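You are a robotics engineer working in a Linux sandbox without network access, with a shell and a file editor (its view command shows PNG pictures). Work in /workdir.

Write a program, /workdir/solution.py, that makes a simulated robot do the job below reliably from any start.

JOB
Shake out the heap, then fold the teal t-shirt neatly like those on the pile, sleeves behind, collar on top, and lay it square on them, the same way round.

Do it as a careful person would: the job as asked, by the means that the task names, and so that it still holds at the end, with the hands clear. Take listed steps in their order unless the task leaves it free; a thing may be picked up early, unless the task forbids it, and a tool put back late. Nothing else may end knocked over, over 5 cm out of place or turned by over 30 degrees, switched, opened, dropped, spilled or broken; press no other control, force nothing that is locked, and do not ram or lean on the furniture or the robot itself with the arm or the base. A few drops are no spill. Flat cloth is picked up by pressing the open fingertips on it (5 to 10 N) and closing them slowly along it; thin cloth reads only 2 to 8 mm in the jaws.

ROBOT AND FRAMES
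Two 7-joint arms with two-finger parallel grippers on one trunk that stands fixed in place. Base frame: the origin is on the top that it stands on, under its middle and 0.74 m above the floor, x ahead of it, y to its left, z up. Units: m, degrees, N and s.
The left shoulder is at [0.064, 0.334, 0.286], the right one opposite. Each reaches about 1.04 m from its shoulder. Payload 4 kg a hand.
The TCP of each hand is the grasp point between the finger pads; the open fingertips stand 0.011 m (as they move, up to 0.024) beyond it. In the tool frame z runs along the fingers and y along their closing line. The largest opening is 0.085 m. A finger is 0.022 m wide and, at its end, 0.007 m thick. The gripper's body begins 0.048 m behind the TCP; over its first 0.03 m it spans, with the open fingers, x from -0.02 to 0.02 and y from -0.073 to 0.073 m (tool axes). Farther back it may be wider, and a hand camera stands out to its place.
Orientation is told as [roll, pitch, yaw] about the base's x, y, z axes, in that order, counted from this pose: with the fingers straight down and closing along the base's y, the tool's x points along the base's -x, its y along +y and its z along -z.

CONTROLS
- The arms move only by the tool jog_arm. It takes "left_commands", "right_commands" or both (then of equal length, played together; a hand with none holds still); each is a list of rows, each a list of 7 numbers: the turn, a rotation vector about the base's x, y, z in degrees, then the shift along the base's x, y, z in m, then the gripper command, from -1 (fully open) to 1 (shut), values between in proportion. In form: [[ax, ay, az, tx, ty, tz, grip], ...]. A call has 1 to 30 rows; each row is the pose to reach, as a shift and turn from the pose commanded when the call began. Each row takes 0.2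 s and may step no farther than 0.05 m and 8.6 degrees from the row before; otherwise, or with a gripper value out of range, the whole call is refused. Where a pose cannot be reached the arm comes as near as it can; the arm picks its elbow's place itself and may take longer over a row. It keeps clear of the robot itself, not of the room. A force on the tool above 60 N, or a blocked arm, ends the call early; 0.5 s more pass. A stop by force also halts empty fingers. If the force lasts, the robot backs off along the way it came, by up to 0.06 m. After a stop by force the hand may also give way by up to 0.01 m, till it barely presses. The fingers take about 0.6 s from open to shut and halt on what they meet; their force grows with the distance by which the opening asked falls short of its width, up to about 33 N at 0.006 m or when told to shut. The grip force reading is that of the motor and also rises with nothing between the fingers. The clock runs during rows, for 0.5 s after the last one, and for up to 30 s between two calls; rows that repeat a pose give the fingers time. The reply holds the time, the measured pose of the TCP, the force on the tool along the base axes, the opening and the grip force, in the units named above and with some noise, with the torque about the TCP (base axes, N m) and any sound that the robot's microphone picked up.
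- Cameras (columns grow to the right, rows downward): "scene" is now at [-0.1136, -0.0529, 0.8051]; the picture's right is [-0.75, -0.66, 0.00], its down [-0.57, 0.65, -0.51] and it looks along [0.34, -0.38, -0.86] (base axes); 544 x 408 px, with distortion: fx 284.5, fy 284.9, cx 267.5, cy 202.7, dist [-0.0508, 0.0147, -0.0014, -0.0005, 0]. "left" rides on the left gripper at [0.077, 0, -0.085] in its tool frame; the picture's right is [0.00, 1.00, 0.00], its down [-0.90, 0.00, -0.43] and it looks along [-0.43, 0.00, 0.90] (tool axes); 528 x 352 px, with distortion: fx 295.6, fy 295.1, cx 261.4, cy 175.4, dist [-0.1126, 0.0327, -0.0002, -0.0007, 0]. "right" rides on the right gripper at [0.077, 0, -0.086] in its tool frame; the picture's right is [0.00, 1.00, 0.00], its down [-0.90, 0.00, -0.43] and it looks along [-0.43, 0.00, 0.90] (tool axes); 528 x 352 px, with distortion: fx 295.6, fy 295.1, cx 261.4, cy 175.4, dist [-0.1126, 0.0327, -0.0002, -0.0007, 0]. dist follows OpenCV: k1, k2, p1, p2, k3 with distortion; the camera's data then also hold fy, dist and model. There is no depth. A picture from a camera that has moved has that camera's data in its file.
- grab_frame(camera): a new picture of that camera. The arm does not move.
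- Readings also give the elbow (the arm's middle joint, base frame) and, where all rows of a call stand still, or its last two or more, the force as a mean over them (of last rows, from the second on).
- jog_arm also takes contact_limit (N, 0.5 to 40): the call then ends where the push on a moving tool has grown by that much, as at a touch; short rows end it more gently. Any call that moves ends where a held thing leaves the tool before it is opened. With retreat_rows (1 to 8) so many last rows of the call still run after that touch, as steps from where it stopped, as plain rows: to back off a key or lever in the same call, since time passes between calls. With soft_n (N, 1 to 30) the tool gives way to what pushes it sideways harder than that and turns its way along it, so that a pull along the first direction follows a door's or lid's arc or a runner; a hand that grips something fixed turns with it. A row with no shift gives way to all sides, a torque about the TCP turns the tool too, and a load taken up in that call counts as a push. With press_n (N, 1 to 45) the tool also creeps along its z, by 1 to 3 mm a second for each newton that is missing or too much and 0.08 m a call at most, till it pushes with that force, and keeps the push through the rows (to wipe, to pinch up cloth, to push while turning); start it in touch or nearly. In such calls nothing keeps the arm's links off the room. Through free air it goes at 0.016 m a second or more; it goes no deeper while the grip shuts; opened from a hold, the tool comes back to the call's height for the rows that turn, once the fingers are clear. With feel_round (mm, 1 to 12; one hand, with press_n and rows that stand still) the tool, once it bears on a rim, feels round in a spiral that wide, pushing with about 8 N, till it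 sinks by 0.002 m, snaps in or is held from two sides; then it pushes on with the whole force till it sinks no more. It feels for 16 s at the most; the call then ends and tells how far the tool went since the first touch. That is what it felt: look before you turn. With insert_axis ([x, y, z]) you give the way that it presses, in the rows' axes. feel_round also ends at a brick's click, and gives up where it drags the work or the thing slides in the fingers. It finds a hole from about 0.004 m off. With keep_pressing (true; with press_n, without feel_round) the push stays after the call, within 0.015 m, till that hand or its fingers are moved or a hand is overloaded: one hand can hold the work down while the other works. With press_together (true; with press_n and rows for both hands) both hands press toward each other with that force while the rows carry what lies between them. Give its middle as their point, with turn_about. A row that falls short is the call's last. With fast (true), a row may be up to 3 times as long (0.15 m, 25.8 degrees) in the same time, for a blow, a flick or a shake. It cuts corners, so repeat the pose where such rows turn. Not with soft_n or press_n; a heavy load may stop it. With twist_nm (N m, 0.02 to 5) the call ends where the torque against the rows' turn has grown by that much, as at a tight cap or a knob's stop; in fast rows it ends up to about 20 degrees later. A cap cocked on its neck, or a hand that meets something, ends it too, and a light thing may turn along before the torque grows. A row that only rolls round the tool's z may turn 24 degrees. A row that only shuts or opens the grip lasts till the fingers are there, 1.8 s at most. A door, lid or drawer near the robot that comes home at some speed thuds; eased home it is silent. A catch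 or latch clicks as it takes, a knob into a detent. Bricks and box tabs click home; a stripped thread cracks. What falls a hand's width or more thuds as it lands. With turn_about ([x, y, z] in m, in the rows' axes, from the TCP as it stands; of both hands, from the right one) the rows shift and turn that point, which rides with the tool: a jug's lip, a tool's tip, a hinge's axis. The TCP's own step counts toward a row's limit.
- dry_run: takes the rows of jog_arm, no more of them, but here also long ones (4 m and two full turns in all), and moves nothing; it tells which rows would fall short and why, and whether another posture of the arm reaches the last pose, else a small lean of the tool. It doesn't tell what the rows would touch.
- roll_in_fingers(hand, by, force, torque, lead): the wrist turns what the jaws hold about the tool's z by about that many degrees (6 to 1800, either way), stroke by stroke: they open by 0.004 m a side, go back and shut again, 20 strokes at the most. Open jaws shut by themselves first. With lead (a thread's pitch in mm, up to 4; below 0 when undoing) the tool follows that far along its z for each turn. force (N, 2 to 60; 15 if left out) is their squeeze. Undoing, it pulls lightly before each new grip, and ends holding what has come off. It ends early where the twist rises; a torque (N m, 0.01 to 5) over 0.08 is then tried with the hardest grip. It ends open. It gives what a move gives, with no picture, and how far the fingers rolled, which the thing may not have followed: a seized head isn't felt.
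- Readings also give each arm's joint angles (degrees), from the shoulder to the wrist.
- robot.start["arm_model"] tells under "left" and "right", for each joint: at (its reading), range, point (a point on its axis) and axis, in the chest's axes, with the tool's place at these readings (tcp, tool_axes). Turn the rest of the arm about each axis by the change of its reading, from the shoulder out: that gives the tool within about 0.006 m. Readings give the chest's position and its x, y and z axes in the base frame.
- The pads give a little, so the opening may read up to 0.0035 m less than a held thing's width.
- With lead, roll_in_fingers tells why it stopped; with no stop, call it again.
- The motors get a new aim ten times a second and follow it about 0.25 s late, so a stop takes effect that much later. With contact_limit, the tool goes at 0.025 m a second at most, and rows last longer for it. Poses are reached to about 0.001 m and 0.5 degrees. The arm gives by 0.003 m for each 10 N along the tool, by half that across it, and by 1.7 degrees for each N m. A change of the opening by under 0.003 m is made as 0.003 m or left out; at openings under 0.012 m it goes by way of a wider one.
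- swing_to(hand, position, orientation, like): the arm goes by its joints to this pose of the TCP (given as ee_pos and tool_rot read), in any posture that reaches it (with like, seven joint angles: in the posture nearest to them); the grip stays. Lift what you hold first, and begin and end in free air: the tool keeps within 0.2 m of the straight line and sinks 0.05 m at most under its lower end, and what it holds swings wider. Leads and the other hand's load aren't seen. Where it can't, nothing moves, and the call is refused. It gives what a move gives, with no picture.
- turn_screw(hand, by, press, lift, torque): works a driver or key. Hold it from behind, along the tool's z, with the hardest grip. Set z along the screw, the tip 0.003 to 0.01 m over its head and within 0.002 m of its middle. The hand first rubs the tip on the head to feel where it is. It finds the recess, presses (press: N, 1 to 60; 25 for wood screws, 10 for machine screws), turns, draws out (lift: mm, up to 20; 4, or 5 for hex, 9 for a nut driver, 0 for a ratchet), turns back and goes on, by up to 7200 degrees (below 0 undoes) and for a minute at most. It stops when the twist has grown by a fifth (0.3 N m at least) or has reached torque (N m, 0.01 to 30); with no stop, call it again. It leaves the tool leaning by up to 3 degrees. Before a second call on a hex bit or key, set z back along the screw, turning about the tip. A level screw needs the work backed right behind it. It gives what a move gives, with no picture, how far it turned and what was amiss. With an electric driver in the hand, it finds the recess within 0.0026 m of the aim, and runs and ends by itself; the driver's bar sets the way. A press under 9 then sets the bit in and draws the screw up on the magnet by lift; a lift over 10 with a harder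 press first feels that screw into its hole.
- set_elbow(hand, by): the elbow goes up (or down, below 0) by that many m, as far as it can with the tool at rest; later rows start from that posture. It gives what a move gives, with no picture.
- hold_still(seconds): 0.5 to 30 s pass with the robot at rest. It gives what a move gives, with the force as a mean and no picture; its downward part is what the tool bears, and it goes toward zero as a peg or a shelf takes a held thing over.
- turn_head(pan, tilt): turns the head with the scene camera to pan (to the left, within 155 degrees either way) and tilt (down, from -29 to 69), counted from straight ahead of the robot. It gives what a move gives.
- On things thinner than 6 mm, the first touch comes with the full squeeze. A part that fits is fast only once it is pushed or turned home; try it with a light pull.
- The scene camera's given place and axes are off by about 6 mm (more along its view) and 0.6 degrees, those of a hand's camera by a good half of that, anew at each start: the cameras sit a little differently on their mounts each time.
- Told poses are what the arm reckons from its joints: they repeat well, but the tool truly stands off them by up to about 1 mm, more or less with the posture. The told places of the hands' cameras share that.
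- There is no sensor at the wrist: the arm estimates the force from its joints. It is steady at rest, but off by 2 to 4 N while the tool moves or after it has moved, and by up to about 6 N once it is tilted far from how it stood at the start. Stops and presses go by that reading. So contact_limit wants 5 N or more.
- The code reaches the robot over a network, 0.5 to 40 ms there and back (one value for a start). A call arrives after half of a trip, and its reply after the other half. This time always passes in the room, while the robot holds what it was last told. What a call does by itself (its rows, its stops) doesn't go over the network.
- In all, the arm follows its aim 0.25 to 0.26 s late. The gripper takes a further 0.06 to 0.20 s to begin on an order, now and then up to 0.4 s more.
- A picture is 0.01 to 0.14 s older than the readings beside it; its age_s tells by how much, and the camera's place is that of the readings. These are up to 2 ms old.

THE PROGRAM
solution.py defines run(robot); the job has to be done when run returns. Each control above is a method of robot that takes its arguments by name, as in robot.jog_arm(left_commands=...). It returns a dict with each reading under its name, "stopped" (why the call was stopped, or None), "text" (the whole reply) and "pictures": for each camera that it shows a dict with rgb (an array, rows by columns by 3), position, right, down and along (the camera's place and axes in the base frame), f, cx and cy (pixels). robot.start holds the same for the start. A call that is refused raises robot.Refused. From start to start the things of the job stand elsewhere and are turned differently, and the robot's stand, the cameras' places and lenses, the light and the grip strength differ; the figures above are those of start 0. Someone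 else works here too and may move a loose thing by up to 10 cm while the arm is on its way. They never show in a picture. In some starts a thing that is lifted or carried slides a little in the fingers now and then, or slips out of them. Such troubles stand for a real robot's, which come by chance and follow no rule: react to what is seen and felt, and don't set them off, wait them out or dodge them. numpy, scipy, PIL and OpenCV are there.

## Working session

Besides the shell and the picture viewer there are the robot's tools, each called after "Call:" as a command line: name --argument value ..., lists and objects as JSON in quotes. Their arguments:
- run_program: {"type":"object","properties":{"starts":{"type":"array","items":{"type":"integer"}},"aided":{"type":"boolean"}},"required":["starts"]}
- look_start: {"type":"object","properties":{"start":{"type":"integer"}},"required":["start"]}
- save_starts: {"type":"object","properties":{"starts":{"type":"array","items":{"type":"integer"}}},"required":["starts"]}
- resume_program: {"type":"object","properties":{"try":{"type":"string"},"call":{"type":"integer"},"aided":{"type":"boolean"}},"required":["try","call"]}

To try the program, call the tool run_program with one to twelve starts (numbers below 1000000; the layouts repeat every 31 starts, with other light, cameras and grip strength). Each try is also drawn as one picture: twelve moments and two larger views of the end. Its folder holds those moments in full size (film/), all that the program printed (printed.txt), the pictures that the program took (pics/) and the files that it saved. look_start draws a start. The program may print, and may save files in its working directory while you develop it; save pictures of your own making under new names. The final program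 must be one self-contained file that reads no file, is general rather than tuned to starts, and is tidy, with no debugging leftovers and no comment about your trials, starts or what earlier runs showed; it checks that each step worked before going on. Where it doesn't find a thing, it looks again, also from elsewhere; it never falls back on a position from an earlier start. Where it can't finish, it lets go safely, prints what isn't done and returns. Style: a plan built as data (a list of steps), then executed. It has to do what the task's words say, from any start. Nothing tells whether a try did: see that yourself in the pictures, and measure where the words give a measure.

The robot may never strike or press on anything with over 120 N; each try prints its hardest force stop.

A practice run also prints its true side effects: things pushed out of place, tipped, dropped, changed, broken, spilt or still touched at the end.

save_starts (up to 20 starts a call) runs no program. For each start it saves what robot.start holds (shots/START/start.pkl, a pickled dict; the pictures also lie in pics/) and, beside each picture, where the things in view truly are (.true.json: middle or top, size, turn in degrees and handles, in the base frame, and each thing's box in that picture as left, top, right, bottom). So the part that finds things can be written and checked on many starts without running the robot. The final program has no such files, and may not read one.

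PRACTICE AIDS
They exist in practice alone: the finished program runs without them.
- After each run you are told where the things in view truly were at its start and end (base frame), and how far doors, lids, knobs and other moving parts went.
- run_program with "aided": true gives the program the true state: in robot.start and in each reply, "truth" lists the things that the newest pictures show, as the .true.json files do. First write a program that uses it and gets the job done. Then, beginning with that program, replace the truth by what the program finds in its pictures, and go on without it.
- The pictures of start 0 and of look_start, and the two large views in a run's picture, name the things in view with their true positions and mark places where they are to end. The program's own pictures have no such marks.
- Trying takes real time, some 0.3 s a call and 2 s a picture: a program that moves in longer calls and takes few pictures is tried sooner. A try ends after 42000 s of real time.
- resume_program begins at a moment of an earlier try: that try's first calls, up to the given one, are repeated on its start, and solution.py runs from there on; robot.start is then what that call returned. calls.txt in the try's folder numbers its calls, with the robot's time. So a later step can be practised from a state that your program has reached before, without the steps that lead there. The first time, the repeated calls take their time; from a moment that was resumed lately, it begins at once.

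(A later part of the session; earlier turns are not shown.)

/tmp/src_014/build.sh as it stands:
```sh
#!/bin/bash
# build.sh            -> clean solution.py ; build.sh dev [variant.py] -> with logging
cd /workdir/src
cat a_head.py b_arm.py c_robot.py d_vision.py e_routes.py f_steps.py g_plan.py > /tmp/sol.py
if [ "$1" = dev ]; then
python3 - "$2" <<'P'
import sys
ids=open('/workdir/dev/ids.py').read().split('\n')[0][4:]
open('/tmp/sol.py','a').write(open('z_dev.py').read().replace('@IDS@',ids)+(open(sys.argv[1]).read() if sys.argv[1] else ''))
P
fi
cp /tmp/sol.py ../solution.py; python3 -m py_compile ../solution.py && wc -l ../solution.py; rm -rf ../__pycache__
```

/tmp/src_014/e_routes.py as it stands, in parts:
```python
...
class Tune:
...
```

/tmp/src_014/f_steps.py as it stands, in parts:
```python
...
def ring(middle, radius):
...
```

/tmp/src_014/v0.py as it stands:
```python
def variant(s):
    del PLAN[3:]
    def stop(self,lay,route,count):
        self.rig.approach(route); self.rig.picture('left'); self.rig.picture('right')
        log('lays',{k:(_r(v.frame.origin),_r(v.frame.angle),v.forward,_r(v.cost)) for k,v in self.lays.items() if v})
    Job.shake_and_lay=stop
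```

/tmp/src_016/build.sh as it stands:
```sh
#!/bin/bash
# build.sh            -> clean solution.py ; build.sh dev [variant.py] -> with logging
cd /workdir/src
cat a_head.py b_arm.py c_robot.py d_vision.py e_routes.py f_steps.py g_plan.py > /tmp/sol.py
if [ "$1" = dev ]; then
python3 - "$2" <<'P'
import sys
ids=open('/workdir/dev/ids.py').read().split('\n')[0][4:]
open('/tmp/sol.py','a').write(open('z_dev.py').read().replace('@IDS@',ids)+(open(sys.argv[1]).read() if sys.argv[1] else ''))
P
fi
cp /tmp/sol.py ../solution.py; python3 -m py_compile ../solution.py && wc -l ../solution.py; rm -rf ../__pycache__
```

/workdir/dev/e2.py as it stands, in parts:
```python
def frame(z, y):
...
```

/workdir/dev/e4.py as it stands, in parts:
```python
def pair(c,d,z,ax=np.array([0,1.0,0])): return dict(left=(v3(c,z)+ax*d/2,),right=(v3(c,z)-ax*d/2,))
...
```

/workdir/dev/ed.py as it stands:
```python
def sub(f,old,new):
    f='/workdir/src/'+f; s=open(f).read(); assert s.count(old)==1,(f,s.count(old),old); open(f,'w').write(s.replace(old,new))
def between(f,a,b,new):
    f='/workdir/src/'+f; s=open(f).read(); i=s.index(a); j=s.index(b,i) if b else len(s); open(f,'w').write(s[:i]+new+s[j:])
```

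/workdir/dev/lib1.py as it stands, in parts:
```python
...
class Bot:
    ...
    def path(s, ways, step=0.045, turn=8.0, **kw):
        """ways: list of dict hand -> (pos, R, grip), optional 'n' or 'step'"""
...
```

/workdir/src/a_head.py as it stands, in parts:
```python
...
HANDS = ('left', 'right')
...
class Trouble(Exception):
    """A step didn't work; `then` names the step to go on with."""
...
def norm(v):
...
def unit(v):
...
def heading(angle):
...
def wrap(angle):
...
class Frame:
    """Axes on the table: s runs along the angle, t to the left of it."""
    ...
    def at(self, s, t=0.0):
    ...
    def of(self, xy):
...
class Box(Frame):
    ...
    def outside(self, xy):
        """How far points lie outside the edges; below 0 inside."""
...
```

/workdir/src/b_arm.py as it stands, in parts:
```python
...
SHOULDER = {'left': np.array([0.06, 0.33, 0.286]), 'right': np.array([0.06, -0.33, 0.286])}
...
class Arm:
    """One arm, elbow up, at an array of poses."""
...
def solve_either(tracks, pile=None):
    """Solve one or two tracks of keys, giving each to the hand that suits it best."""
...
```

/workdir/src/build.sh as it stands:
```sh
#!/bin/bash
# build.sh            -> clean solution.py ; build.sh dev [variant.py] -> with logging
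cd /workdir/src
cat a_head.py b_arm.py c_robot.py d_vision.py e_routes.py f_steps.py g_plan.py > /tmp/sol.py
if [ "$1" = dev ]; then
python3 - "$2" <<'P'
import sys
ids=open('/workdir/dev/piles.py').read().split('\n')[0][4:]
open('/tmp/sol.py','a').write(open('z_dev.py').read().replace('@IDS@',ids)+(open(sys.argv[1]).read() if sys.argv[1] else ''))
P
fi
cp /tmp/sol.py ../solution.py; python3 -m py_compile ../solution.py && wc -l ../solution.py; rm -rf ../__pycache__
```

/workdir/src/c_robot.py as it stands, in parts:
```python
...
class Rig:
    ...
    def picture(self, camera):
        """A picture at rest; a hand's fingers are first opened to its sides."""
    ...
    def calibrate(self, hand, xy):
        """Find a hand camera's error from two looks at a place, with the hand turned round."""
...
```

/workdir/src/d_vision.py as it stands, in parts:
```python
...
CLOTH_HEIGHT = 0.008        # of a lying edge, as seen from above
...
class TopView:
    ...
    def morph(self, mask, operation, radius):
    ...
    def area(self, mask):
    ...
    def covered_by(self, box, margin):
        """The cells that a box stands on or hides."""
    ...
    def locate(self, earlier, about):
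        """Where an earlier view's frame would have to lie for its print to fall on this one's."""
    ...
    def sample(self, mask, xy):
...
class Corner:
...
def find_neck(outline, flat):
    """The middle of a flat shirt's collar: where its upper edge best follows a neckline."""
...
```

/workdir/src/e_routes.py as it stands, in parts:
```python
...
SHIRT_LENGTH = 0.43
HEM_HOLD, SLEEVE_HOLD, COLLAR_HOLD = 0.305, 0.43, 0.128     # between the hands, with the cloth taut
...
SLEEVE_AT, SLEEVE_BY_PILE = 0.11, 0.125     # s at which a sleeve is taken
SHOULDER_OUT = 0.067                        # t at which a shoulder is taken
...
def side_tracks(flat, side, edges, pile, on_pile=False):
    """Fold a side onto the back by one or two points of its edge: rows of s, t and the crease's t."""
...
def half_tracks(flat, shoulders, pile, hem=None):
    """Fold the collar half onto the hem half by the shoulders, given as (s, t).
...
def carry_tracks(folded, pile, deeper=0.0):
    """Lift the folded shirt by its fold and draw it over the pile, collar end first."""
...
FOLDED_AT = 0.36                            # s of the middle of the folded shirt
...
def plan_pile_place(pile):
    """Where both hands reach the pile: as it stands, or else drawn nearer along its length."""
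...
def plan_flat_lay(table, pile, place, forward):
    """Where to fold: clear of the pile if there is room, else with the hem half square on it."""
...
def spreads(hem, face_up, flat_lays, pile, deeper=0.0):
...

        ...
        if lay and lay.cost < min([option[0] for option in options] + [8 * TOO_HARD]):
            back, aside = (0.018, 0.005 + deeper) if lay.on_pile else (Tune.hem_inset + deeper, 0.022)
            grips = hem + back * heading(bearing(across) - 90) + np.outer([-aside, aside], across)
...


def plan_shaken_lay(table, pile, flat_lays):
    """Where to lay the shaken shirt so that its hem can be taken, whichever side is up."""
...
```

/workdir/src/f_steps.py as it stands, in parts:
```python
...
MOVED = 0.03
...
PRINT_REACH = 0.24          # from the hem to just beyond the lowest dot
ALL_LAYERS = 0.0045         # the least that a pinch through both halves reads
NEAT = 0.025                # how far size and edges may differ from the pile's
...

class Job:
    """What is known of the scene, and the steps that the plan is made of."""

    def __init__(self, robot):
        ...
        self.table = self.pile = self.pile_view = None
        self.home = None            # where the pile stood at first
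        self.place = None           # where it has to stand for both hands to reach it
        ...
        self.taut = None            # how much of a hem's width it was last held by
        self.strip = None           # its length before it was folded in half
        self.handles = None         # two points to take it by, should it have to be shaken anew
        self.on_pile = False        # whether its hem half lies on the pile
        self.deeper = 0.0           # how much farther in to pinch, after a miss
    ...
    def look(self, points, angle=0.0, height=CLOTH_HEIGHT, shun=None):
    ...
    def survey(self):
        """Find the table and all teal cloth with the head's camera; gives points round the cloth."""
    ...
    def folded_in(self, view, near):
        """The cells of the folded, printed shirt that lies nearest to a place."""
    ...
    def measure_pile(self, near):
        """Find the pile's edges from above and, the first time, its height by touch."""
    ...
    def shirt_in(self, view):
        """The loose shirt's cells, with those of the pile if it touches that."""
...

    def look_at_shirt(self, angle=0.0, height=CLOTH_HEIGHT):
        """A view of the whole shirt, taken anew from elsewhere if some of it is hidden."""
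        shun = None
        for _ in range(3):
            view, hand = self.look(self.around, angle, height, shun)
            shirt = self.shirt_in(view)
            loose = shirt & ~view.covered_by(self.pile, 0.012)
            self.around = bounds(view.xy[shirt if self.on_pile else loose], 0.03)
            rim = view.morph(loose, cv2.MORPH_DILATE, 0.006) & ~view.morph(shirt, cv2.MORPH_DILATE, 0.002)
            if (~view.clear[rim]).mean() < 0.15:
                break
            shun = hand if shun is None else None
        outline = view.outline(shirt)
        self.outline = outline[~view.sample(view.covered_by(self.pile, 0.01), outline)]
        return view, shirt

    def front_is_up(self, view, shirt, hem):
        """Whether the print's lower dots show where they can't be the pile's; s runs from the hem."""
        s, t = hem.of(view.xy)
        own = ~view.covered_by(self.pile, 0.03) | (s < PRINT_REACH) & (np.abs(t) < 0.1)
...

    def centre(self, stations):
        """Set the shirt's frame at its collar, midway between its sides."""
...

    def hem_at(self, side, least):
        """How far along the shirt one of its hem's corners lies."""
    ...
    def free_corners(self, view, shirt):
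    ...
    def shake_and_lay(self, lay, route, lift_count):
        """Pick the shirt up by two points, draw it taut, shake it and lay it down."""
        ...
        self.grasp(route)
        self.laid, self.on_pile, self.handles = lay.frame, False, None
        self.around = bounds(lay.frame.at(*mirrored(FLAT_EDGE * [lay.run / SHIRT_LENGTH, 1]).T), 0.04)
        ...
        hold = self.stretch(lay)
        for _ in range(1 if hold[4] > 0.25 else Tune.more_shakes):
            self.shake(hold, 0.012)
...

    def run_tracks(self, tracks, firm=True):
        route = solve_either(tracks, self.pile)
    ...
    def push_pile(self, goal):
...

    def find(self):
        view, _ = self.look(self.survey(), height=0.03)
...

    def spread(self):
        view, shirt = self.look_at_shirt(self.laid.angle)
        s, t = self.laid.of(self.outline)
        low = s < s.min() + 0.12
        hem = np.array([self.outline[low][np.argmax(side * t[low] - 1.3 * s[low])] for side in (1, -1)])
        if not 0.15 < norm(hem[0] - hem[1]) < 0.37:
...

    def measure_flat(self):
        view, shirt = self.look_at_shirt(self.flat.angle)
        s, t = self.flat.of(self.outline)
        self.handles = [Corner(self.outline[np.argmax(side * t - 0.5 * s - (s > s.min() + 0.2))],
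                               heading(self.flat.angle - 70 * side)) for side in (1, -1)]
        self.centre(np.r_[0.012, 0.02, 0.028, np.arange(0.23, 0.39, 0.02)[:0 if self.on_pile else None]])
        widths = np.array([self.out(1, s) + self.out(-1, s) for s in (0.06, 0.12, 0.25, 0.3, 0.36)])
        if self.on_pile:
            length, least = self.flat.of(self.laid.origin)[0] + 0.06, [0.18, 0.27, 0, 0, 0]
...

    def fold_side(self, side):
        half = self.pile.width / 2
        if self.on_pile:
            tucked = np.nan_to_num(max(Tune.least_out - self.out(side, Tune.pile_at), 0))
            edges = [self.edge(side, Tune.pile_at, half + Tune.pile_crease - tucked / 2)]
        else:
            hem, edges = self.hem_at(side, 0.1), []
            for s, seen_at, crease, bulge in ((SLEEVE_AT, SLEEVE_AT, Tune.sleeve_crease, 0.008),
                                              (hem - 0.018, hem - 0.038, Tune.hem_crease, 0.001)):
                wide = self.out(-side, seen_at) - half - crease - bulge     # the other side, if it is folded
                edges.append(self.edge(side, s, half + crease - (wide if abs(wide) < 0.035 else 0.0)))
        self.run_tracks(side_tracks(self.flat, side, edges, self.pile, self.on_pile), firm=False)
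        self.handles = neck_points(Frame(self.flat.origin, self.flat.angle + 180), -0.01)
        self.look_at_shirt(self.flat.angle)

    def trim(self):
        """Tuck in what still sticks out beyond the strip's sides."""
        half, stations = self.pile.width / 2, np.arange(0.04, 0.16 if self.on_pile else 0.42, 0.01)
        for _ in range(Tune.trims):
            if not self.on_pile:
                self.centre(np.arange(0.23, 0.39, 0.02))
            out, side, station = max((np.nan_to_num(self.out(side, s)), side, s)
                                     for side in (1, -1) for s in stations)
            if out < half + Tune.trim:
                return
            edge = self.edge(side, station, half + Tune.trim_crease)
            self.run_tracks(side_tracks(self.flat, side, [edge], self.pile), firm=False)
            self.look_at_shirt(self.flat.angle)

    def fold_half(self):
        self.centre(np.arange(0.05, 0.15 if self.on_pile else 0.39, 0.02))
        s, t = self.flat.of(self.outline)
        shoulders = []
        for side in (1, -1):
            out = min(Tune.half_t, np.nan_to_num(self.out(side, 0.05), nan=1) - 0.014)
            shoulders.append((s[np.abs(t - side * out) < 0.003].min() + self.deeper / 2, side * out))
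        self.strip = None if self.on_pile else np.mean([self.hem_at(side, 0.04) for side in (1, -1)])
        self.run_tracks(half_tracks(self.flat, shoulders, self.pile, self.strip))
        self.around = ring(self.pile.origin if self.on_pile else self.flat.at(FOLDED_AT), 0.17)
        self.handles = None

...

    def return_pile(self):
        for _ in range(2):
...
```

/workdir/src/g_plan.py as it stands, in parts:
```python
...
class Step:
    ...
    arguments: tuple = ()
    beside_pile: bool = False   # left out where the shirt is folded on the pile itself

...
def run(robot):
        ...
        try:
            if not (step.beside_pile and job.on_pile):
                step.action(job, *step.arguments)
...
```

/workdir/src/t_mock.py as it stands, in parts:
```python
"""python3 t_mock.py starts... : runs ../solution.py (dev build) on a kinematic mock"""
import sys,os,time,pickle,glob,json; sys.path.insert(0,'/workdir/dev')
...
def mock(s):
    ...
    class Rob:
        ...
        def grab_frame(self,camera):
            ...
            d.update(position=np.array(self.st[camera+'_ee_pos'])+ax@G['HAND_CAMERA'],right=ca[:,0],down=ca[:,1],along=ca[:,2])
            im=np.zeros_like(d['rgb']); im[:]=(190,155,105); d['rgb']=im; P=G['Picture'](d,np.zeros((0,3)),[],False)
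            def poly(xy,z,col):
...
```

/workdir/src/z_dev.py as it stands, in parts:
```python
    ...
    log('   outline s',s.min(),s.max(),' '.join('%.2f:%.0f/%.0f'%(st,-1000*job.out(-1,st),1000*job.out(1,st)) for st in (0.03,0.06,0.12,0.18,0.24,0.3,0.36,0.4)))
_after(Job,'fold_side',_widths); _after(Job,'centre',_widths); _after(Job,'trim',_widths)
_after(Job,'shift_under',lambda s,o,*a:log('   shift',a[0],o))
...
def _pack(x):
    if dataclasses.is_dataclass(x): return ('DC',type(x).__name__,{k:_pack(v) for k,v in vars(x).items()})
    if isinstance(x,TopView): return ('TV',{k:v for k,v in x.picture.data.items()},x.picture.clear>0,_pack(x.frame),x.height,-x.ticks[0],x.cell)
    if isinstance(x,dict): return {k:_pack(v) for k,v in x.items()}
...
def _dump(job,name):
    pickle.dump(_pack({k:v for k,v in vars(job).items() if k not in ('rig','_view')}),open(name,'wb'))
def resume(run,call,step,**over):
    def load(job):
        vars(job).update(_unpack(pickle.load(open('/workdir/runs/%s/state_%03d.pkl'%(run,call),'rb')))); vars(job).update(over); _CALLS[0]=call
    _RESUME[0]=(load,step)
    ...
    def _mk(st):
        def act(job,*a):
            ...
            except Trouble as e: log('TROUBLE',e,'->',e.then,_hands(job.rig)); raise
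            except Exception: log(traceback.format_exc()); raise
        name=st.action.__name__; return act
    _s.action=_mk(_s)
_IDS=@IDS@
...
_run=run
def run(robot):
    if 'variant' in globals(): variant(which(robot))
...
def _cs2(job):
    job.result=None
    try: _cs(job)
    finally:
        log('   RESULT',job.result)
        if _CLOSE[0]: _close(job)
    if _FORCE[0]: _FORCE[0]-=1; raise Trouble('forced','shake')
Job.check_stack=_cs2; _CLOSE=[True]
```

View /workdir/pics/v.png

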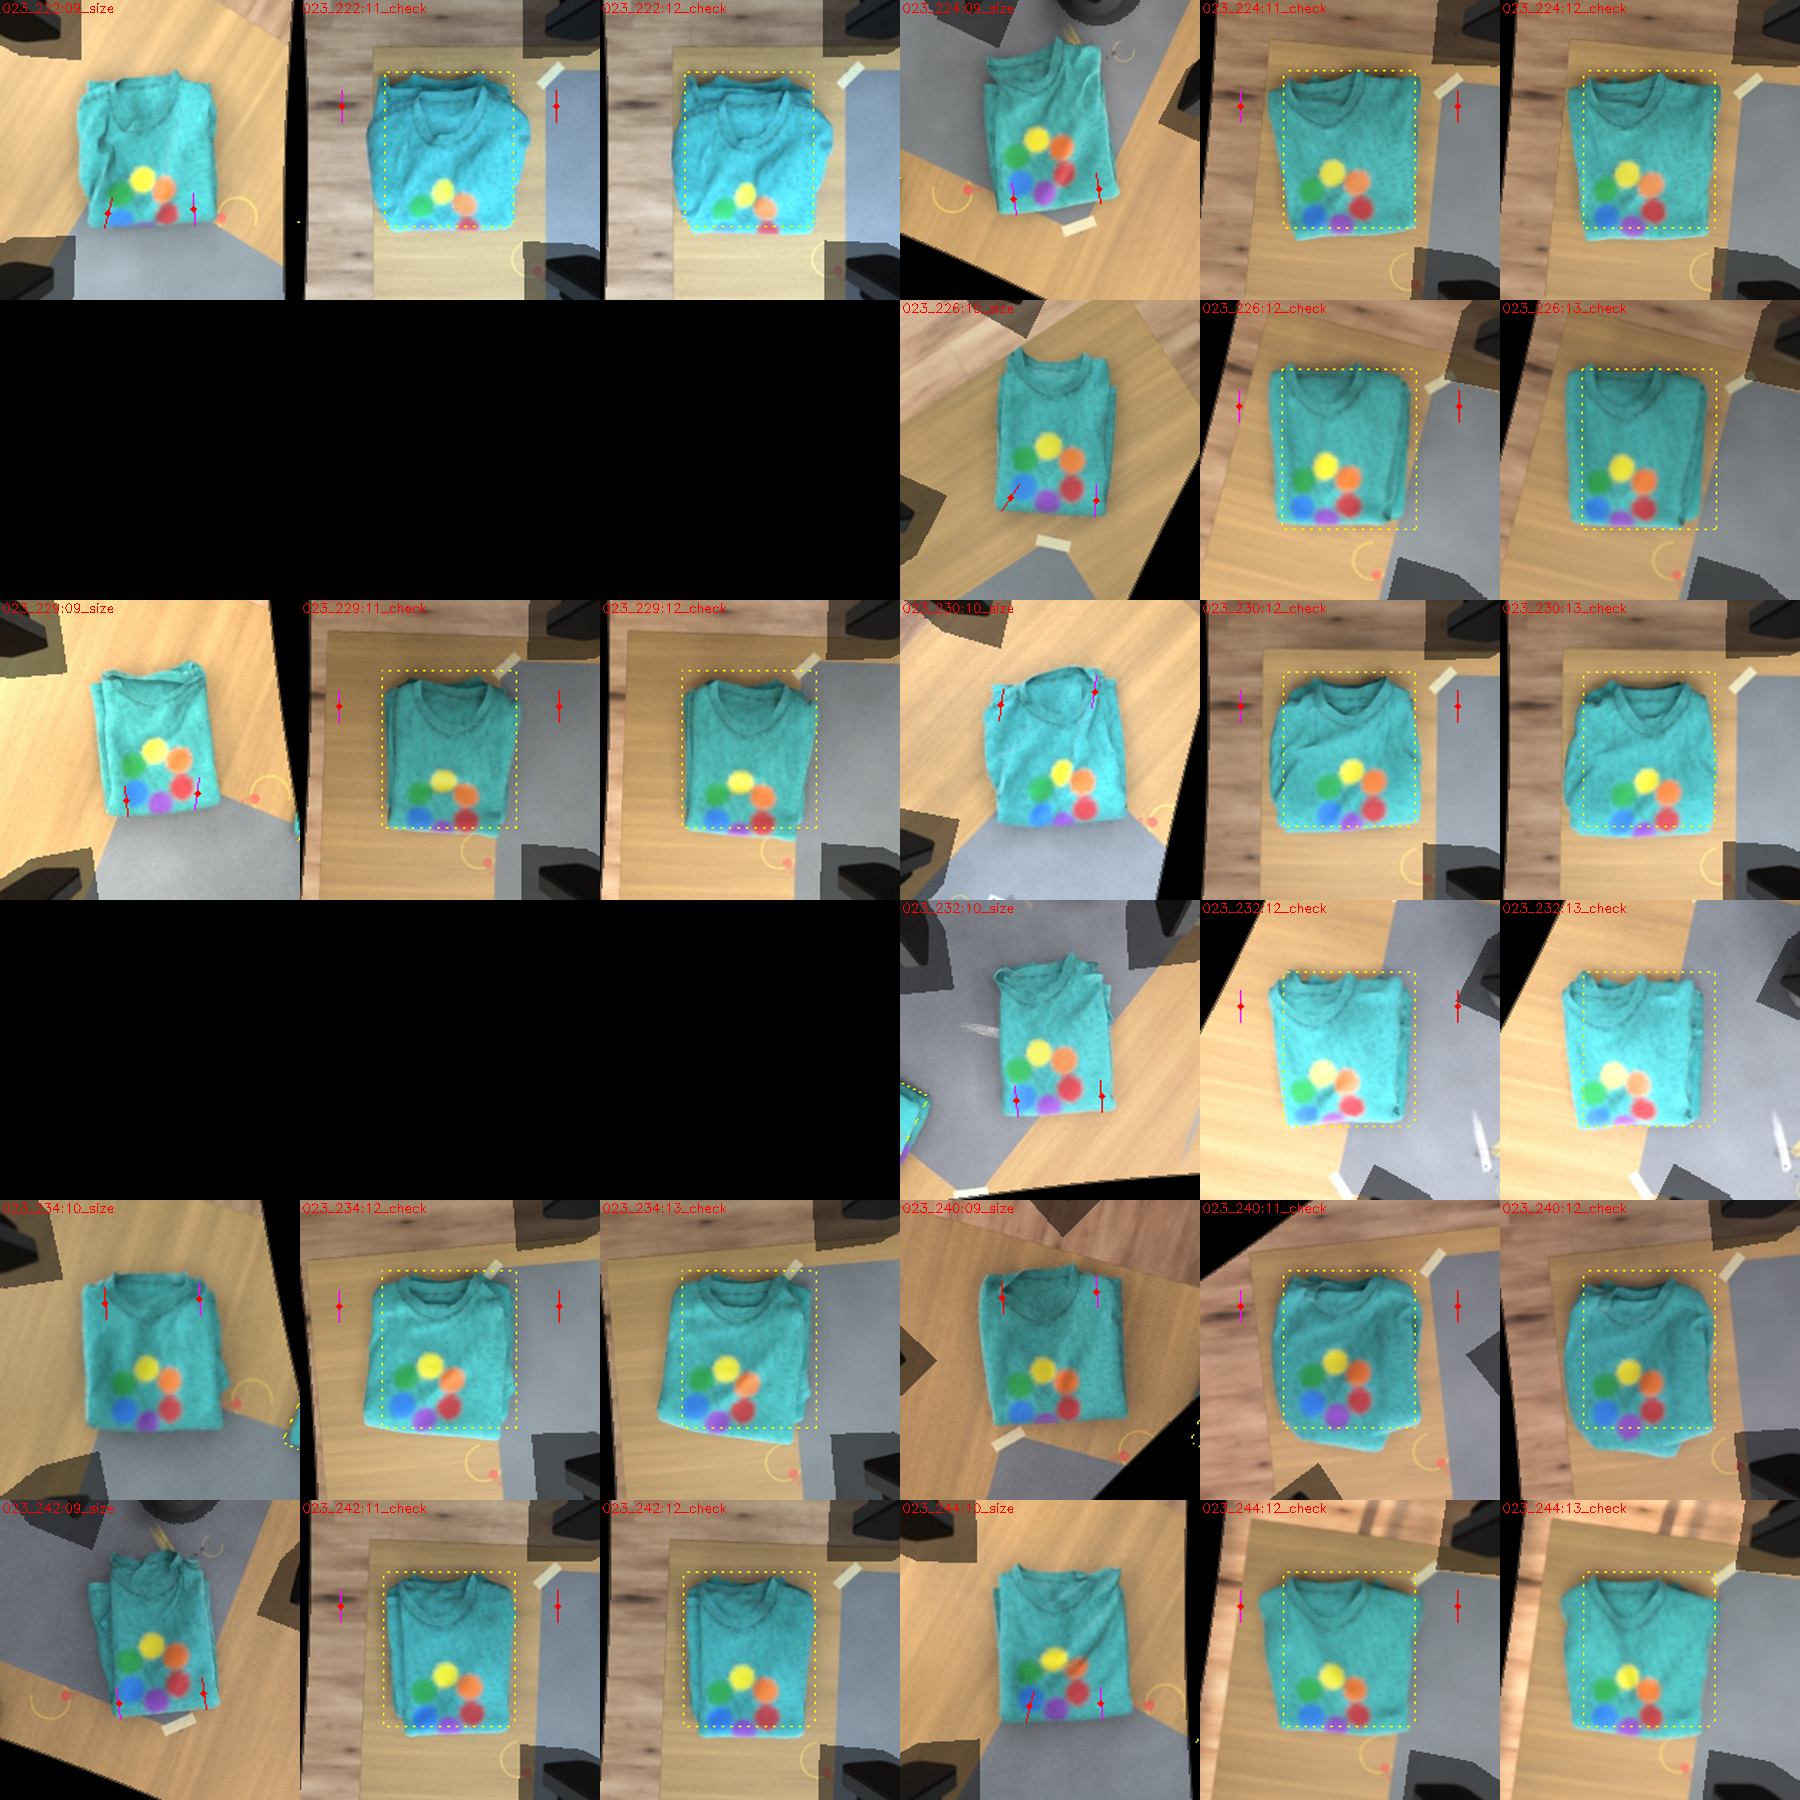

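```bash
cd /workdir/src; PYTHONPATH=../dev python3 - <<'P'
from ed import *
sub('e_routes.py',"(Tune.hem_inset + deeper, 0.022)","(0.005 + deeper, 0.022)")
f='f_steps.py'
between(f,"ALL_LAYERS =","class Job:",'''BODY = np.arange(0.23, 0.39, 0.02)          # s between the sleeves and the hem
CREASES = {1: (0.012, 0.012), -1: (0.024, 0.012)}   # inside the pile's edge: the carry opens them again


def bounds(points, margin):
    """Points round a cloud of points, a margin out from it."""
    ways = heading(np.arange(0, 360, 15))
    return points[(points @ ways.T).argmax(0)] + margin * ways


def collar_points(frame, s):
    """Where to take a shirt by its collar, which lies at s and points along the frame."""
    return [Corner(frame.at(s, side * COLLAR_HOLD / 2), -heading(frame.angle)) for side in (1, -1)]


''')
sub(f,"# where the pile stood at first","# where the pile stood before it was drawn nearer")
sub(f,'''        self.strip = None           # its length before it was folded in half
        self.handles = None         # two points to take it by, should it have to be shaken anew
''','''        self.collar = None          # two points to take it by, should it have to be unfolded
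        self.sleeves = None         # and two, should it have to be shaken out anew
        self.shakes = 0
''')
between(f,"    def look_at_shirt(","    def front_is_up(",'''    def look_at_shirt(self, angle=0.0, height=CLOTH_HEIGHT):
        """A view of the whole shirt, taken anew from elsewhere if some of its edge is hidden."""
        shun, looks = None, []
        for allowed in (0.04, 0.08, 1):
            view, hand = self.look(self.around, angle, height, shun)
            shirt = self.shirt_in(view)
            loose = shirt & ~view.covered_by(self.pile, 0.012)
            self.around = bounds(view.xy[shirt if self.on_pile else loose], 0.03)
            rim = view.morph(loose, cv2.MORPH_DILATE, 0.006) & ~view.morph(shirt, cv2.MORPH_DILATE, 0.002)
            looks.append(((~view.clear[rim]).mean(), view, shirt))
            if looks[-1][0] < allowed:
                break
            shun = hand if shun is None else None
        _, view, shirt = min(looks, key=lambda look: look[0])
        outline = view.outline(shirt)
        self.view, self.outline = view, outline[~view.sample(view.covered_by(self.pile, 0.01), outline)]
        return view, shirt

''')
between(f,"    def centre(","    def hem_at(",'''    def middles(self, stations):
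        """Points midway between the shirt's sides."""
        t = np.array([(self.out(1, s) - self.out(-1, s)) / 2 for s in stations])
        if np.isfinite(t).sum() < 2:
            raise Trouble("I can't make out the shirt's sides", 'unfold')
        return self.flat.at(stations, t)[np.isfinite(t)]

    def align(self, points):
        """Run the shirt's axis through some points, and start it at the collar."""
        s, t = self.flat.of(points)
        slope = np.mean((s - s.mean()) * t) / (s.var() + 0.0005)
        axis = Frame(self.flat.at(s.mean(), t.mean()), self.flat.angle + np.degrees(np.arctan(slope)))
        self.flat = Frame(axis.at(axis.of(self.outline)[0].min()), axis.angle)

    def align_strip(self):
        if self.on_pile:
            self.align(np.vstack([self.middles(np.arange(0.05, 0.15, 0.02))] + [self.laid.origin] * 2))
        else:
            self.align(self.middles(np.arange(0.05, 0.39, 0.02)))

    def sleeve_tips(self, frame):
        """The outermost points near the collar of a shirt whose hem lies along a frame."""
        s, t = frame.of(self.outline)
        return [Corner(self.outline[np.argmax(side * t - 0.5 * s - (s > s.min() + 0.2))],
                       heading(frame.angle - 70 * side)) for side in (1, -1)]

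''')
sub(f,"self.laid, self.on_pile, self.handles = lay.frame, False, None","self.laid, self.on_pile, self.collar, self.sleeves = lay.frame, False, None, None")
sub(f,"Tune.more_shakes","2")
sub(f,'''    def run_tracks(''','''    def shake_by(self, corners, lay):
        grips = np.array([corner.point + (0.022 + self.deeper) * corner.inward for corner in corners])
        route, count = min((lay.route(order, self.pile, 60) for order in (grips, grips[::-1])),
                           key=lambda option: option[0].cost)
        self.shake_and_lay(lay, route, count)

    def run_tracks(''')
between(f,"    def find(self):","    def spread(",'''    def calibrate(self):
        points = self.survey()
        middle = (points.min(0) + points.max(0)) / 2
        for hand in HANDS:
            out = middle - SHOULDER[hand][:2]
            self.rig.calibrate(hand, SHOULDER[hand][:2] + np.clip(norm(out), 0.36, 0.44) * unit(out))

    def find(self):
        view, _ = self.look(self.survey(), height=0.03)
        whole = self.folded_in(view, self.pile.origin if self.pile else view.frame.origin)
        self.measure_pile(view.xy[whole].mean(0))
        self.collar = self.sleeves = None
        self.around = bounds(view.xy[self.shirt_in(view) & ~view.covered_by(self.pile, 0.025)], 0.04)
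        self.place = plan_pile_place(self.pile)
        self.flat_lays = {forward: plan_flat_lay(self.table, self.pile, self.place, forward)
                          for forward in (True, False)}
        self.shaken_lay = any(self.flat_lays.values()) and plan_shaken_lay(self.table, self.pile, self.flat_lays)
        if not self.shaken_lay:
            raise Trouble('there is no room to spread the shirt')

    def unfold(self):
        lay = replace(self.shaken_lay, drop=SHIRT_LENGTH - 0.01, width=COLLAR_HOLD)
        self.shake_by(self.collar, lay)
        self.look_at_shirt(lay.frame.angle)
        self.sleeves = self.sleeve_tips(Frame(lay.frame.origin, lay.frame.angle + 180))

    def shake_out(self):
        grips = self.sleeves
        if grips is None or self.deeper > 0.02:
            pairs = sorted(itertools.combinations(self.free_corners(*self.look_at_shirt()), 2),
                           key=lambda pair: -norm(pair[0].point - pair[1].point))
            if not pairs:
                raise Trouble("I can't see two corners to take the shirt by", 'find')
            grips = pairs[0]
        self.shake_by(grips, replace(self.shaken_lay, drop=0.39) if self.shakes else self.shaken_lay)
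        self.shakes += 1

''')
between(f,"    def measure_flat(","        widths = np.array",'''    def measure_flat(self):
        view, shirt = self.look_at_shirt(self.flat.angle)
        self.sleeves = self.sleeve_tips(self.flat)
        self.align(self.flat.at(BODY))
        for _ in range(2):
            lower = [self.laid.origin] * 3 if self.on_pile else self.middles(BODY)
            self.align(np.vstack([[find_neck(self.outline, self.flat)] * 3, lower]))
''')
between(f,"    def fold_side(","    def return_pile(",'''    def fold_side(self, side):
        half = self.pile.width / 2
        if self.on_pile:
            tucked = np.nan_to_num(max(0.19 - self.out(side, SLEEVE_BY_PILE), 0))
            edges = [self.edge(side, SLEEVE_BY_PILE, half - 0.015 - tucked / 2)]
        else:
            hem, edges = self.hem_at(side, 0.1), []
            for s, seen_at, inset, other in zip((SLEEVE_AT, hem - 0.018), (0.18, hem - 0.038),
                                                CREASES[side], CREASES[-side]):
                wide = self.out(-side, seen_at) - (half - other)        # the other side, if it is folded
                edges.append(self.edge(side, s, half - inset - (0.7 * wide if abs(wide) < 0.035 else 0.0)))
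        self.run_tracks(side_tracks(self.flat, side, edges, self.pile, self.on_pile), firm=False)
        self.collar = collar_points(Frame(self.flat.origin, self.flat.angle + 180), 0.0)
        self.look_at_shirt(self.flat.angle)

    def trim(self):
        """Tuck in what still sticks out beyond the strip's sides."""
        half, stations = self.pile.width / 2, np.arange(0.04, 0.16 if self.on_pile else 0.42, 0.01)
        for _ in range(2):
            if not self.on_pile:
                self.align(self.middles(BODY))
            out, side, station = max((np.nan_to_num(self.out(side, s)), side, s)
                                     for side in (1, -1) for s in stations)
            spare = 0.006 * self.on_pile
            if out < half + 0.01 + spare:
                return
            edge = self.edge(side, station, half - 0.015 + spare)
            self.run_tracks(side_tracks(self.flat, side, [edge], self.pile), firm=False)
            self.look_at_shirt(self.flat.angle)

    def fold_half(self):
        self.align_strip()
        s, t = self.flat.of(self.outline)
        shoulders = []
        for side in (1, -1):
            out = min(SHOULDER_OUT, np.nan_to_num(self.out(side, 0.05), nan=1) - 0.014)
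            shoulders.append((s[np.abs(t - side * out) < 0.003].min() + self.deeper / 2, side * out))
        hem = None if self.on_pile else np.mean([self.hem_at(side, 0.04) for side in (1, -1)])
        self.run_tracks(half_tracks(self.flat, shoulders, self.pile, hem))
        self.around = ring(self.pile.origin if self.on_pile else self.flat.at(FOLDED_AT), 0.17)
        self.collar = None

    def fetch_pile(self):
        """See where the pile stands now, and draw it nearer if one hand can't reach it there."""
        before = self.pile
        self.measure_pile(before.origin)
        if norm(self.pile.origin - before.origin) > MOVED:
            self.place = plan_pile_place(self.pile)
        if abs(self.pile.of(self.place.origin)[0]) > 0.04:
            self.home = self.home or self.pile
            self.push_pile(self.place)
            self.measure_pile(self.pile.origin)

    def measure_folded(self):
        view, _ = self.look_at_shirt(self.flat.angle, 0.018)
        outline = view.outline(self.folded_in(view, self.flat.at(FOLDED_AT)))
        box = fit_box(outline, self.flat.angle)
        self.collar = collar_points(box, box.length / 2)
        if abs(box.length - self.pile.length - 0.004) > 0.027 or not -0.05 < box.width - self.pile.width < 0.01:
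            raise Trouble("it hasn't come out the size of those on the pile", 'unfold')
        s, t = box.of(outline)
        left, right = (np.percentile(side * t[s < -box.length / 4], 92) for side in (1, -1))
        self.folded = replace(box, origin=box.at(0.0, (left - right) / 2), width=left + right)

    def stack(self):
        self.run_tracks(carry_tracks(self.folded, self.pile, self.deeper), firm=False)

    def check_stack(self):
        pile = self.pile
        self.around, self.on_pile = ring(pile.origin, 0.19), True
        self.collar = collar_points(pile, pile.length / 2 - 0.005)
        view, _ = self.look(self.around, pile.angle, pile.top + 0.018)
        overhang = pile.outside(view.outline(self.folded_in(view, pile.origin))).max()
        top, misfit = view.locate(self.pile_view, pile)
        along, aside = pile.of(top.origin)
        faults = {'something sticks out': overhang / 0.024,
                  "it lies off the pile's edges": max(abs(along) / 0.027, abs(aside) / 0.033),
                  'it lies askew': abs(wrap(top.angle - pile.angle)) / 14,
                  "it isn't smooth": misfit / 0.3}
        worst = max(faults, key=faults.get)
        if faults[worst] > 1:
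            raise Trouble(worst, 'unfold')

''')
f='g_plan.py'
between(f,"    beside_pile: bool","def run(",'''    needed: object = bool       # whether the job, as it stands, calls for the step


def beside_pile(job):
    """Where there is no room beside it, the shirt is folded on the pile itself."""
    return not job.on_pile


PLAN = [
    Step('ready', 'bring the arms into their working posture', Job.rest, 'cameras'),
    Step('cameras', "find how the hands' cameras sit", Job.calibrate, 'find'),
    Step('find', 'find the heap and the pile', Job.find, 'find'),
    Step('unfold', 'undo a fold that went wrong', Job.unfold, 'shake', needed=lambda job: job.collar),
    Step('shake', 'shake out the heap', Job.shake_out, 'shake'),
    Step('room', 'have the pile where it stood', Job.return_pile, 'spread', needed=lambda job: job.home),
    Step('spread', 'lay the shirt out face down', Job.spread, 'shake'),
    Step('measure', 'see that it lies flat', Job.measure_flat, 'shake'),
    Step('left side', 'fold one side and its sleeve onto the back', Job.fold_side, 'measure', (1,)),
    Step('right side', 'fold the other side onto the back', Job.fold_side, 'unfold', (-1,)),
    Step('trim', 'tuck in what sticks out', Job.trim, 'half'),
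    Step('half', 'fold it in half, collar on top', Job.fold_half, 'unfold'),
    Step('fetch', 'have the pile within reach of both hands', Job.fetch_pile, 'fetch', needed=beside_pile),
    Step('size', "see that it has the pile's size", Job.measure_folded, 'unfold', needed=beside_pile),
    Step('stack', 'lay it square on the pile', Job.stack, 'size', needed=beside_pile),
    Step('check', 'see that it lies square on the pile', Job.check_stack, 'unfold'),
    Step('return', 'leave the pile where it stood', Job.return_pile, 'return', needed=lambda job: job.home),
    Step('clear', 'take the hands away', Job.rest, 'clear'),
]
MOST_SETBACKS = 12


''')
sub(f,"if not (step.beside_pile and job.on_pile):","if step.needed(job):")
f='z_dev.py'
sub(f,"_after(Job,'centre',_widths)","_after(Job,'measure_flat',_widths); _after(Job,'align_strip',_widths); _after(Job,'calibrate',lambda j,o:log('   cameras',{h:_r(e) for h,e in j.rig.camera_error.items()})); _after(TopView,'shift_from',lambda v,o,*a:log('   shifted',*o))")
sub(f,"{k:v for k,v in x.picture.data.items()}","dict(x.picture.data,position=x.picture.position)")
sub(f,"""for k,v in vars(job).items() if k not in ('rig','_view')})""","""for k,v in dict(vars(job),_cam=job.rig.camera_error).items() if k not in ('rig','_view')})""")
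sub(f,"vars(job).update(over); _CALLS[0]=call","vars(job).update(over); job.rig.camera_error=getattr(job,'_cam',{}); _CALLS[0]=call")
sub(f,"""    job.result=None
    try: _cs(job)
    finally:
        log('   RESULT',job.result)
""","""    try: _cs(job)
    finally:
        with suppress(Trouble):
            v,p=job.view,job.pile; top,mis=v.locate(job.pile_view,p)
            log('   RESULT',tuple(round(float(x),3) for x in (p.outside(v.outline(job.folded_in(v,p.origin))).max(),*p.of(top.origin),wrap(top.angle-p.angle),mis)))
""")
sub(f,"            except Exception: log(traceback","            except _Over: raise\n            except Exception: log(traceback")
sub(f,"    _s.action=_mk(_s)","    _s.action=_mk(_s); _s.needed=(lambda need,name:lambda job:_RESUME[0][1]==name if _RESUME[0] else need(job))(_s.needed,_s.name)")
f='t_mock.py'
sub(f,"P=G['Picture'](d,np.zeros((0,3)),[],False)","P=G['Picture'](d,np.zeros((0,3)),[],False,{'left':(0.004,-0.006),'right':(-0.007,0.002)}[camera])")
P
grep -n "Tune\|handles\|\.centre(" [a-g]_*.py; ./build.sh dev v0.py; export OMP_NUM_THREADS=1 OPENBLAS_NUM_THREADS=1; time python3 t_mock.py 5 1 15 14; grep -h "cameras\|shifted" /tmp/mock/{5,1,15,14}/log.txt
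```

```text
1870 ../solution.py
5 t 364.5 routes 0.0 3.7 8.3 0.6 1.0 6.6 14.7
1 t 335.5 routes 0.0 8.5 17.8 0.4 0.0 11.4
15 t 416.1 routes 0.1 9.0 3.9 0.4 0.7 9.1 0.0 24.0 0.0
14 t 367.5 routes 0.0 5.3 15.4 2.9 3.8 3.7 12.1
  10.0     0 STEP cameras after call 2
  28.4     2    shifted [-0.013, -0.006] 0.967
  44.9     2    shifted [0.011, 0.011] 0.946
  44.9     2    cameras {'left': [0.004, -0.006], 'right': [-0.008, 0.002]}
  10.0     0 STEP cameras after call 2
  28.6     2    shifted [-0.015, -0.002] 0.974
  45.1     2    shifted [0.006, 0.014] 0.914
  45.1     2    cameras {'left': [0.004, -0.006], 'right': [-0.007, 0.002]}
  10.0     0 STEP cameras after call 2
  28.1     2    shifted [-0.035, 0.035] -0.0
  44.7     2    shifted [0.015, 0.002] 0.941
  44.7     2    cameras {'right': [-0.007, 0.002]}
  10.0     0 STEP cameras after call 2
  28.7     2    shifted [-0.006, -0.014] 0.952
  45.2     3    shifted [0.035, 0.027] 0.068
  45.2     3    cameras {'left': [0.004, -0.006]}
real	1m37.804s
user	3m2.858s
sys	0m2.534s
```

```bash
cd /workdir/src; PYTHONPATH=../dev python3 - <<'P'
from ed import *
f='f_steps.py'
between(f,"    def calibrate(self):","    def find(self):",'''    def calibrate(self):
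        points = self.survey()
        for hand in HANDS:
            home = SHOULDER[hand][:2]
            out = points[np.argmin(np.abs(norm(points - home) - 0.4) + 0.5 * norm(points - points.mean(0)))] - home
            self.rig.calibrate(hand, home + np.clip(norm(out), 0.36, 0.44) * unit(out))

''')
sub(f,'''        view, shirt = self.look_at_shirt(self.laid.angle)
''','''        view, shirt = self.look_at_shirt(self.laid.angle)
        if view.area(view.covered_by(self.pile, -0.02) & view.clear & ~view.cloth) > 0.003:
            raise Trouble('the pile has been moved', 'find')
''')
P
cat > /tmp/h.py <<'P'
import sys; sys.path.insert(0,'/workdir/src')
from t_state import *
import t_lib
for run in sorted(glob.glob('/workdir/runs/02[123]_*')):
    r=os.path.basename(run); job=state(r,'half')
    if not job: continue
    def rt(tracks,firm=True):
        route=solve_either(tracks,job.pile); print(r,int(r[9:])%31,job.on_pile,'%.1f'%route.cost,[(h[0],p[1,:2].round(2).tolist(),round(p[1,3]),round(norm(p[:,4:]).max()),round(np.abs(Arm(h,p).twist).max())) for h,p in route.poses.items()],end=' ')
    job.run_tracks=rt; job.fold_half()
    j=state(r,'measure'); v=j.view; print('bare %.4f'%v.area(v.covered_by(j.pile, -0.02) & v.clear & ~v.cloth))
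P
export OMP_NUM_THREADS=1 OPENBLAS_NUM_THREADS=1; python3 /tmp/h.py
```

```text
021_start156 1 True 12.9 [('l', [0.2, 0.13], 45, 35, 75), ('r', [0.11, 0.04], 45, 12, 44)] bare 0.0000
021_start157 2 True 18.8 [('l', [0.19, 0.1], 34, 30, 76), ('r', [0.1, -0.01], 34, 22, 62)] bare 0.0007
021_start159 4 True 13.9 [('l', [0.21, 0.08], 54, 35, 87), ('r', [0.13, -0.02], 54, 22, 58)] bare 0.0000
021_start160 5 False 7.9 [('l', [0.17, -0.07], 310, 22, 41), ('r', [0.25, -0.18], 310, 18, 86)] bare 0.0015
021_start161 6 True 9.0 [('l', [0.24, 0.16], 48, 18, 83), ('r', [0.15, 0.06], 48, 22, 41)] bare 0.0000
021_start162 7 False 6.7 [('r', [0.2, -0.01], 150, 35, 87), ('l', [0.32, -0.08], 330, 11, 27)] bare 0.0027
021_start163 8 False 21.3 [('l', [0.12, 0.08], 309, 22, 56), ('r', [0.16, -0.05], 309, 22, 102)] bare 0.0001
021_start164 9 False 13.8 [('l', [0.13, 0.11], 272, 11, 77), ('r', [0.17, -0.02], 302, 35, 113)] bare 0.0026
021_start165 10 False 8.6 [('r', [0.18, 0.02], 144, 35, 82), ('l', [0.29, -0.07], 324, 11, 38)] bare 0.0008
021_start167 12 False 11.0 [('l', [0.15, 0.05], 280, 6, 69), ('r', [0.2, -0.07], 310, 35, 91)] bare 0.0000
021_start173 18 True 9.9 [('l', [0.25, 0.15], 42, 22, 78), ('r', [0.15, 0.07], 42, 12, 41)] bare 0.0000
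021_start176 21 True 11.5 [('l', [0.22, 0.1], 54, 35, 88), ('r', [0.14, -0.01], 54, 12, 43)] bare 0.0000
022_start186 0 False 9.8 [('r', [0.5, -0.29], 245, 50, 127), ('l', [0.56, -0.18], 425, 18, 127)] bare 0.0000
022_start191 5 False 8.1 [('l', [0.2, -0.01], 303, 12, 52), ('r', [0.28, -0.12], 303, 22, 90)] bare 0.0003
022_start196 10 True 5.6 [('r', [0.53, 0.0], -1, 6, 36), ('l', [0.4, 0.0], 179, 35, 129)] bare 0.0006
022_start197 11 True 13.8 [('l', [0.19, 0.08], 44, 24, 86), ('r', [0.09, -0.01], 14, 12, 70)] bare 0.0000
022_start199 13 False 8.6 [('l', [0.17, -0.03], 305, 22, 52), ('r', [0.25, -0.14], 305, 24, 89)] bare 0.0001
022_start200 14 False 9.3 [('l', [0.25, 0.16], 64, 12, 105), ('r', [0.18, 0.05], 64, 24, 54)] bare 0.0000
022_start203 17 False 11.2 [('l', [0.15, 0.07], 288, 11, 65), ('r', [0.21, -0.05], 303, 35, 100)] bare 0.0000
022_start206 20 False 5.5 [('r', [0.22, -0.02], 154, 35, 91), ('l', [0.34, -0.07], 334, 11, 31)] bare 0.0025
022_start209 23 False 14.6 [('l', [0.13, 0.11], 271, 11, 78), ('r', [0.17, -0.02], 301, 35, 114)] bare 0.0018
022_start210 24 False 12.6 [('l', [0.14, 0.03], 276, 35, 90), ('r', [0.2, -0.09], 306, 22, 101)] bare 0.0005
022_start214 28 False 6.4 [('r', [0.53, -0.21], 257, 35, 134), ('l', [0.57, -0.08], 437, 11, 142)] bare 0.0000
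022_start216 30 False 7.4 [('r', [0.6, 0.06], -70, 11, 118), ('l', [0.55, 0.18], 110, 35, 147)] bare 0.0001
023_start222 5 False 9.3 [('l', [0.18, -0.0], 302, 22, 55), ('r', [0.24, -0.12], 302, 22, 92)] bare 0.0013
023_start224 7 False 8.9 [('r', [0.57, 0.12], -65, 11, 121), ('l', [0.51, 0.23], 115, 50, 135)] bare 0.0000
023_start225 8 False 119.7 [('l', [0.14, 0.08], 267, 22, 82), ('r', [0.16, -0.02], 297, 50, 121)] bare 0.0028
023_start226 9 False 9.3 [('r', [0.17, -0.0], 147, 35, 84), ('l', [0.27, -0.07], 327, 12, 32)] bare 0.0023
023_start229 12 False 13.1 [('l', [0.14, 0.07], 292, 11, 63), ('r', [0.19, -0.05], 307, 35, 93)] bare 0.0002
023_start230 13 False 8.1 [('l', [0.16, -0.02], 314, 12, 42), ('r', [0.24, -0.14], 314, 35, 81)] bare 0.0000
023_start231 14 False 7.5 [('l', [0.17, 0.03], 93, 11, 162), ('r', [0.18, -0.08], 273, 22, 152)] bare 0.0000
023_start232 15 False 5.1 [('r', [0.58, -0.17], 264, 22, 136), ('l', [0.61, -0.05], 444, 11, 147)] bare 0.0000
023_start234 17 False 11.0 [('l', [0.15, 0.06], 288, 11, 64), ('r', [0.2, -0.06], 303, 35, 99)] bare 0.0000
023_start240 23 False 12.4 [('l', [0.14, 0.09], 301, 22, 60), ('r', [0.19, -0.04], 301, 24, 108)] bare 0.0018
023_start242 25 False 10.4 [('r', [0.56, 0.13], -69, 22, 133), ('l', [0.53, 0.22], 111, 35, 149)] bare 0.0001
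023_start244 27 False 10.7 [('l', [0.14, 0.03], 299, 12, 56), ('r', [0.21, -0.09], 314, 35, 83)] bare 0.0001
```

```bash
cd /workdir/src; ./build.sh dev v0.py; export OMP_NUM_THREADS=1 OPENBLAS_NUM_THREADS=1; time timeout 570 python3 t_mock.py 2 3 4 6 8 11 16 18 19 21 22 26 29 0 28 30 10 20
```

```text
1872 ../solution.py
2 t 317.9 routes 0.0 3.9 25.0 0.0 0.0 12.0
3 t 335.1 routes 0.0 12.4 21.5 0.7 1.2 51.1 
      MOCK strain l,r,crowd ([34.2, 0.0, 0.9], 4, 5, 'half', 'span 0.27 bend 13 twist 130 rad 0.26 body -0.003 own 0.149 low 0.062') 
      MOCK strain l,r,crowd ([34.2, 0.0, 0.9], 0, 4, 'half', 'span 0.27 bend 13 twist 130 rad 0.26 body -0.003 own 0.149 low 0.062') 
      MOCK strain l,r,crowd ([29.2, 0.0, 0.4], 0, 19, 'half', 'span 0.27 bend 17 twist 130 rad 0.27 body -0.001 own 0.148 low 0.075')
4 t 322.3 routes 0.0 3.7 15.0 0.0 0.0 12.0
6 t 308.7 routes 0.0 10.8 17.0 0.0 0.0 8.6
8 t 341.9 routes 0.0 1.7 7.9 0.7 1.2 6.5 13.4
11 t 318.0 routes 0.0 9.0 23.1 0.3 0.0 12.7
16 t 318.7 routes 0.0 12.9 22.3 0.4 0.2 8.3 
      MOCK strain l,r,crowd ([0.1, 0.1, 19.1], 4, 5, 'spread', 'span 0.47 bend 17 twist -11 rad 0.47 body 0.047 own 0.405 low 0.058') 
      MOCK strain l,r,crowd ([0.1, 0.1, 19.1], 0, 5, 'spread', 'span 0.47 bend 17 twist -11 rad 0.47 body 0.047 own 0.405 low 0.058')
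18 t 329.6 routes 0.0 12.3 16.7 0.0 0.0 10.5
19 t 359.8 routes 0.9 1.8 21.8 0.9 0.8 6.5 21.9
21 t 348.0 routes 0.0 6.8 17.3 0.0 0.0 14.0 
      MOCK strain l,r,crowd ([0.1, 10.7, 0.5], 3, 5, 'half', 'span 0.34 bend 27 twist -23 rad 0.33 body 0.007 own 0.213 low 0.097')
22 t 336.3 routes 0.0 2.8 8.7 2.3 2.5 6.5 14.0 
      MOCK strain l,r,crowd ([0.0, 0.0, 9.8], 2, 5, 'right side', 'span 0.59 bend 61 twist -58 rad 0.57 body 0.046 own 0.450 low 0.132')
26 t 299.3 routes 0.0 13.6 20.7 0.0 0.0 13.9
29 t 415.5 routes 0.3 3.2 4.5 0.0 0.2 8.5 0.2 31.7 0.0
0 t 392.2 routes 0.0 10.6 12.9 1.5 1.6 8.3 0.0 13.3 0.0
28 t 382.8 routes 0.0 13.3 13.3 1.5 1.5 5.6 0.0 15.1 0.0
30 t 342.0 routes 0.0 12.0 3.6 2.0 4.3 6.2 31.9
10 t 331.9 routes 0.0 1.4 7.9 0.8 1.0 6.9 13.2
20 t 336.0 routes 0.0 2.6 8.6 1.8 2.0 6.7 13.4 
      MOCK strain l,r,crowd ([0.0, 0.0, 5.6], 2, 5, 'right side', 'span 0.58 bend 61 twist -57 rad 0.57 body 0.046 own 0.445 low 0.132')
real	5m54.851s
user	11m9.184s
sys	0m11.403s
```

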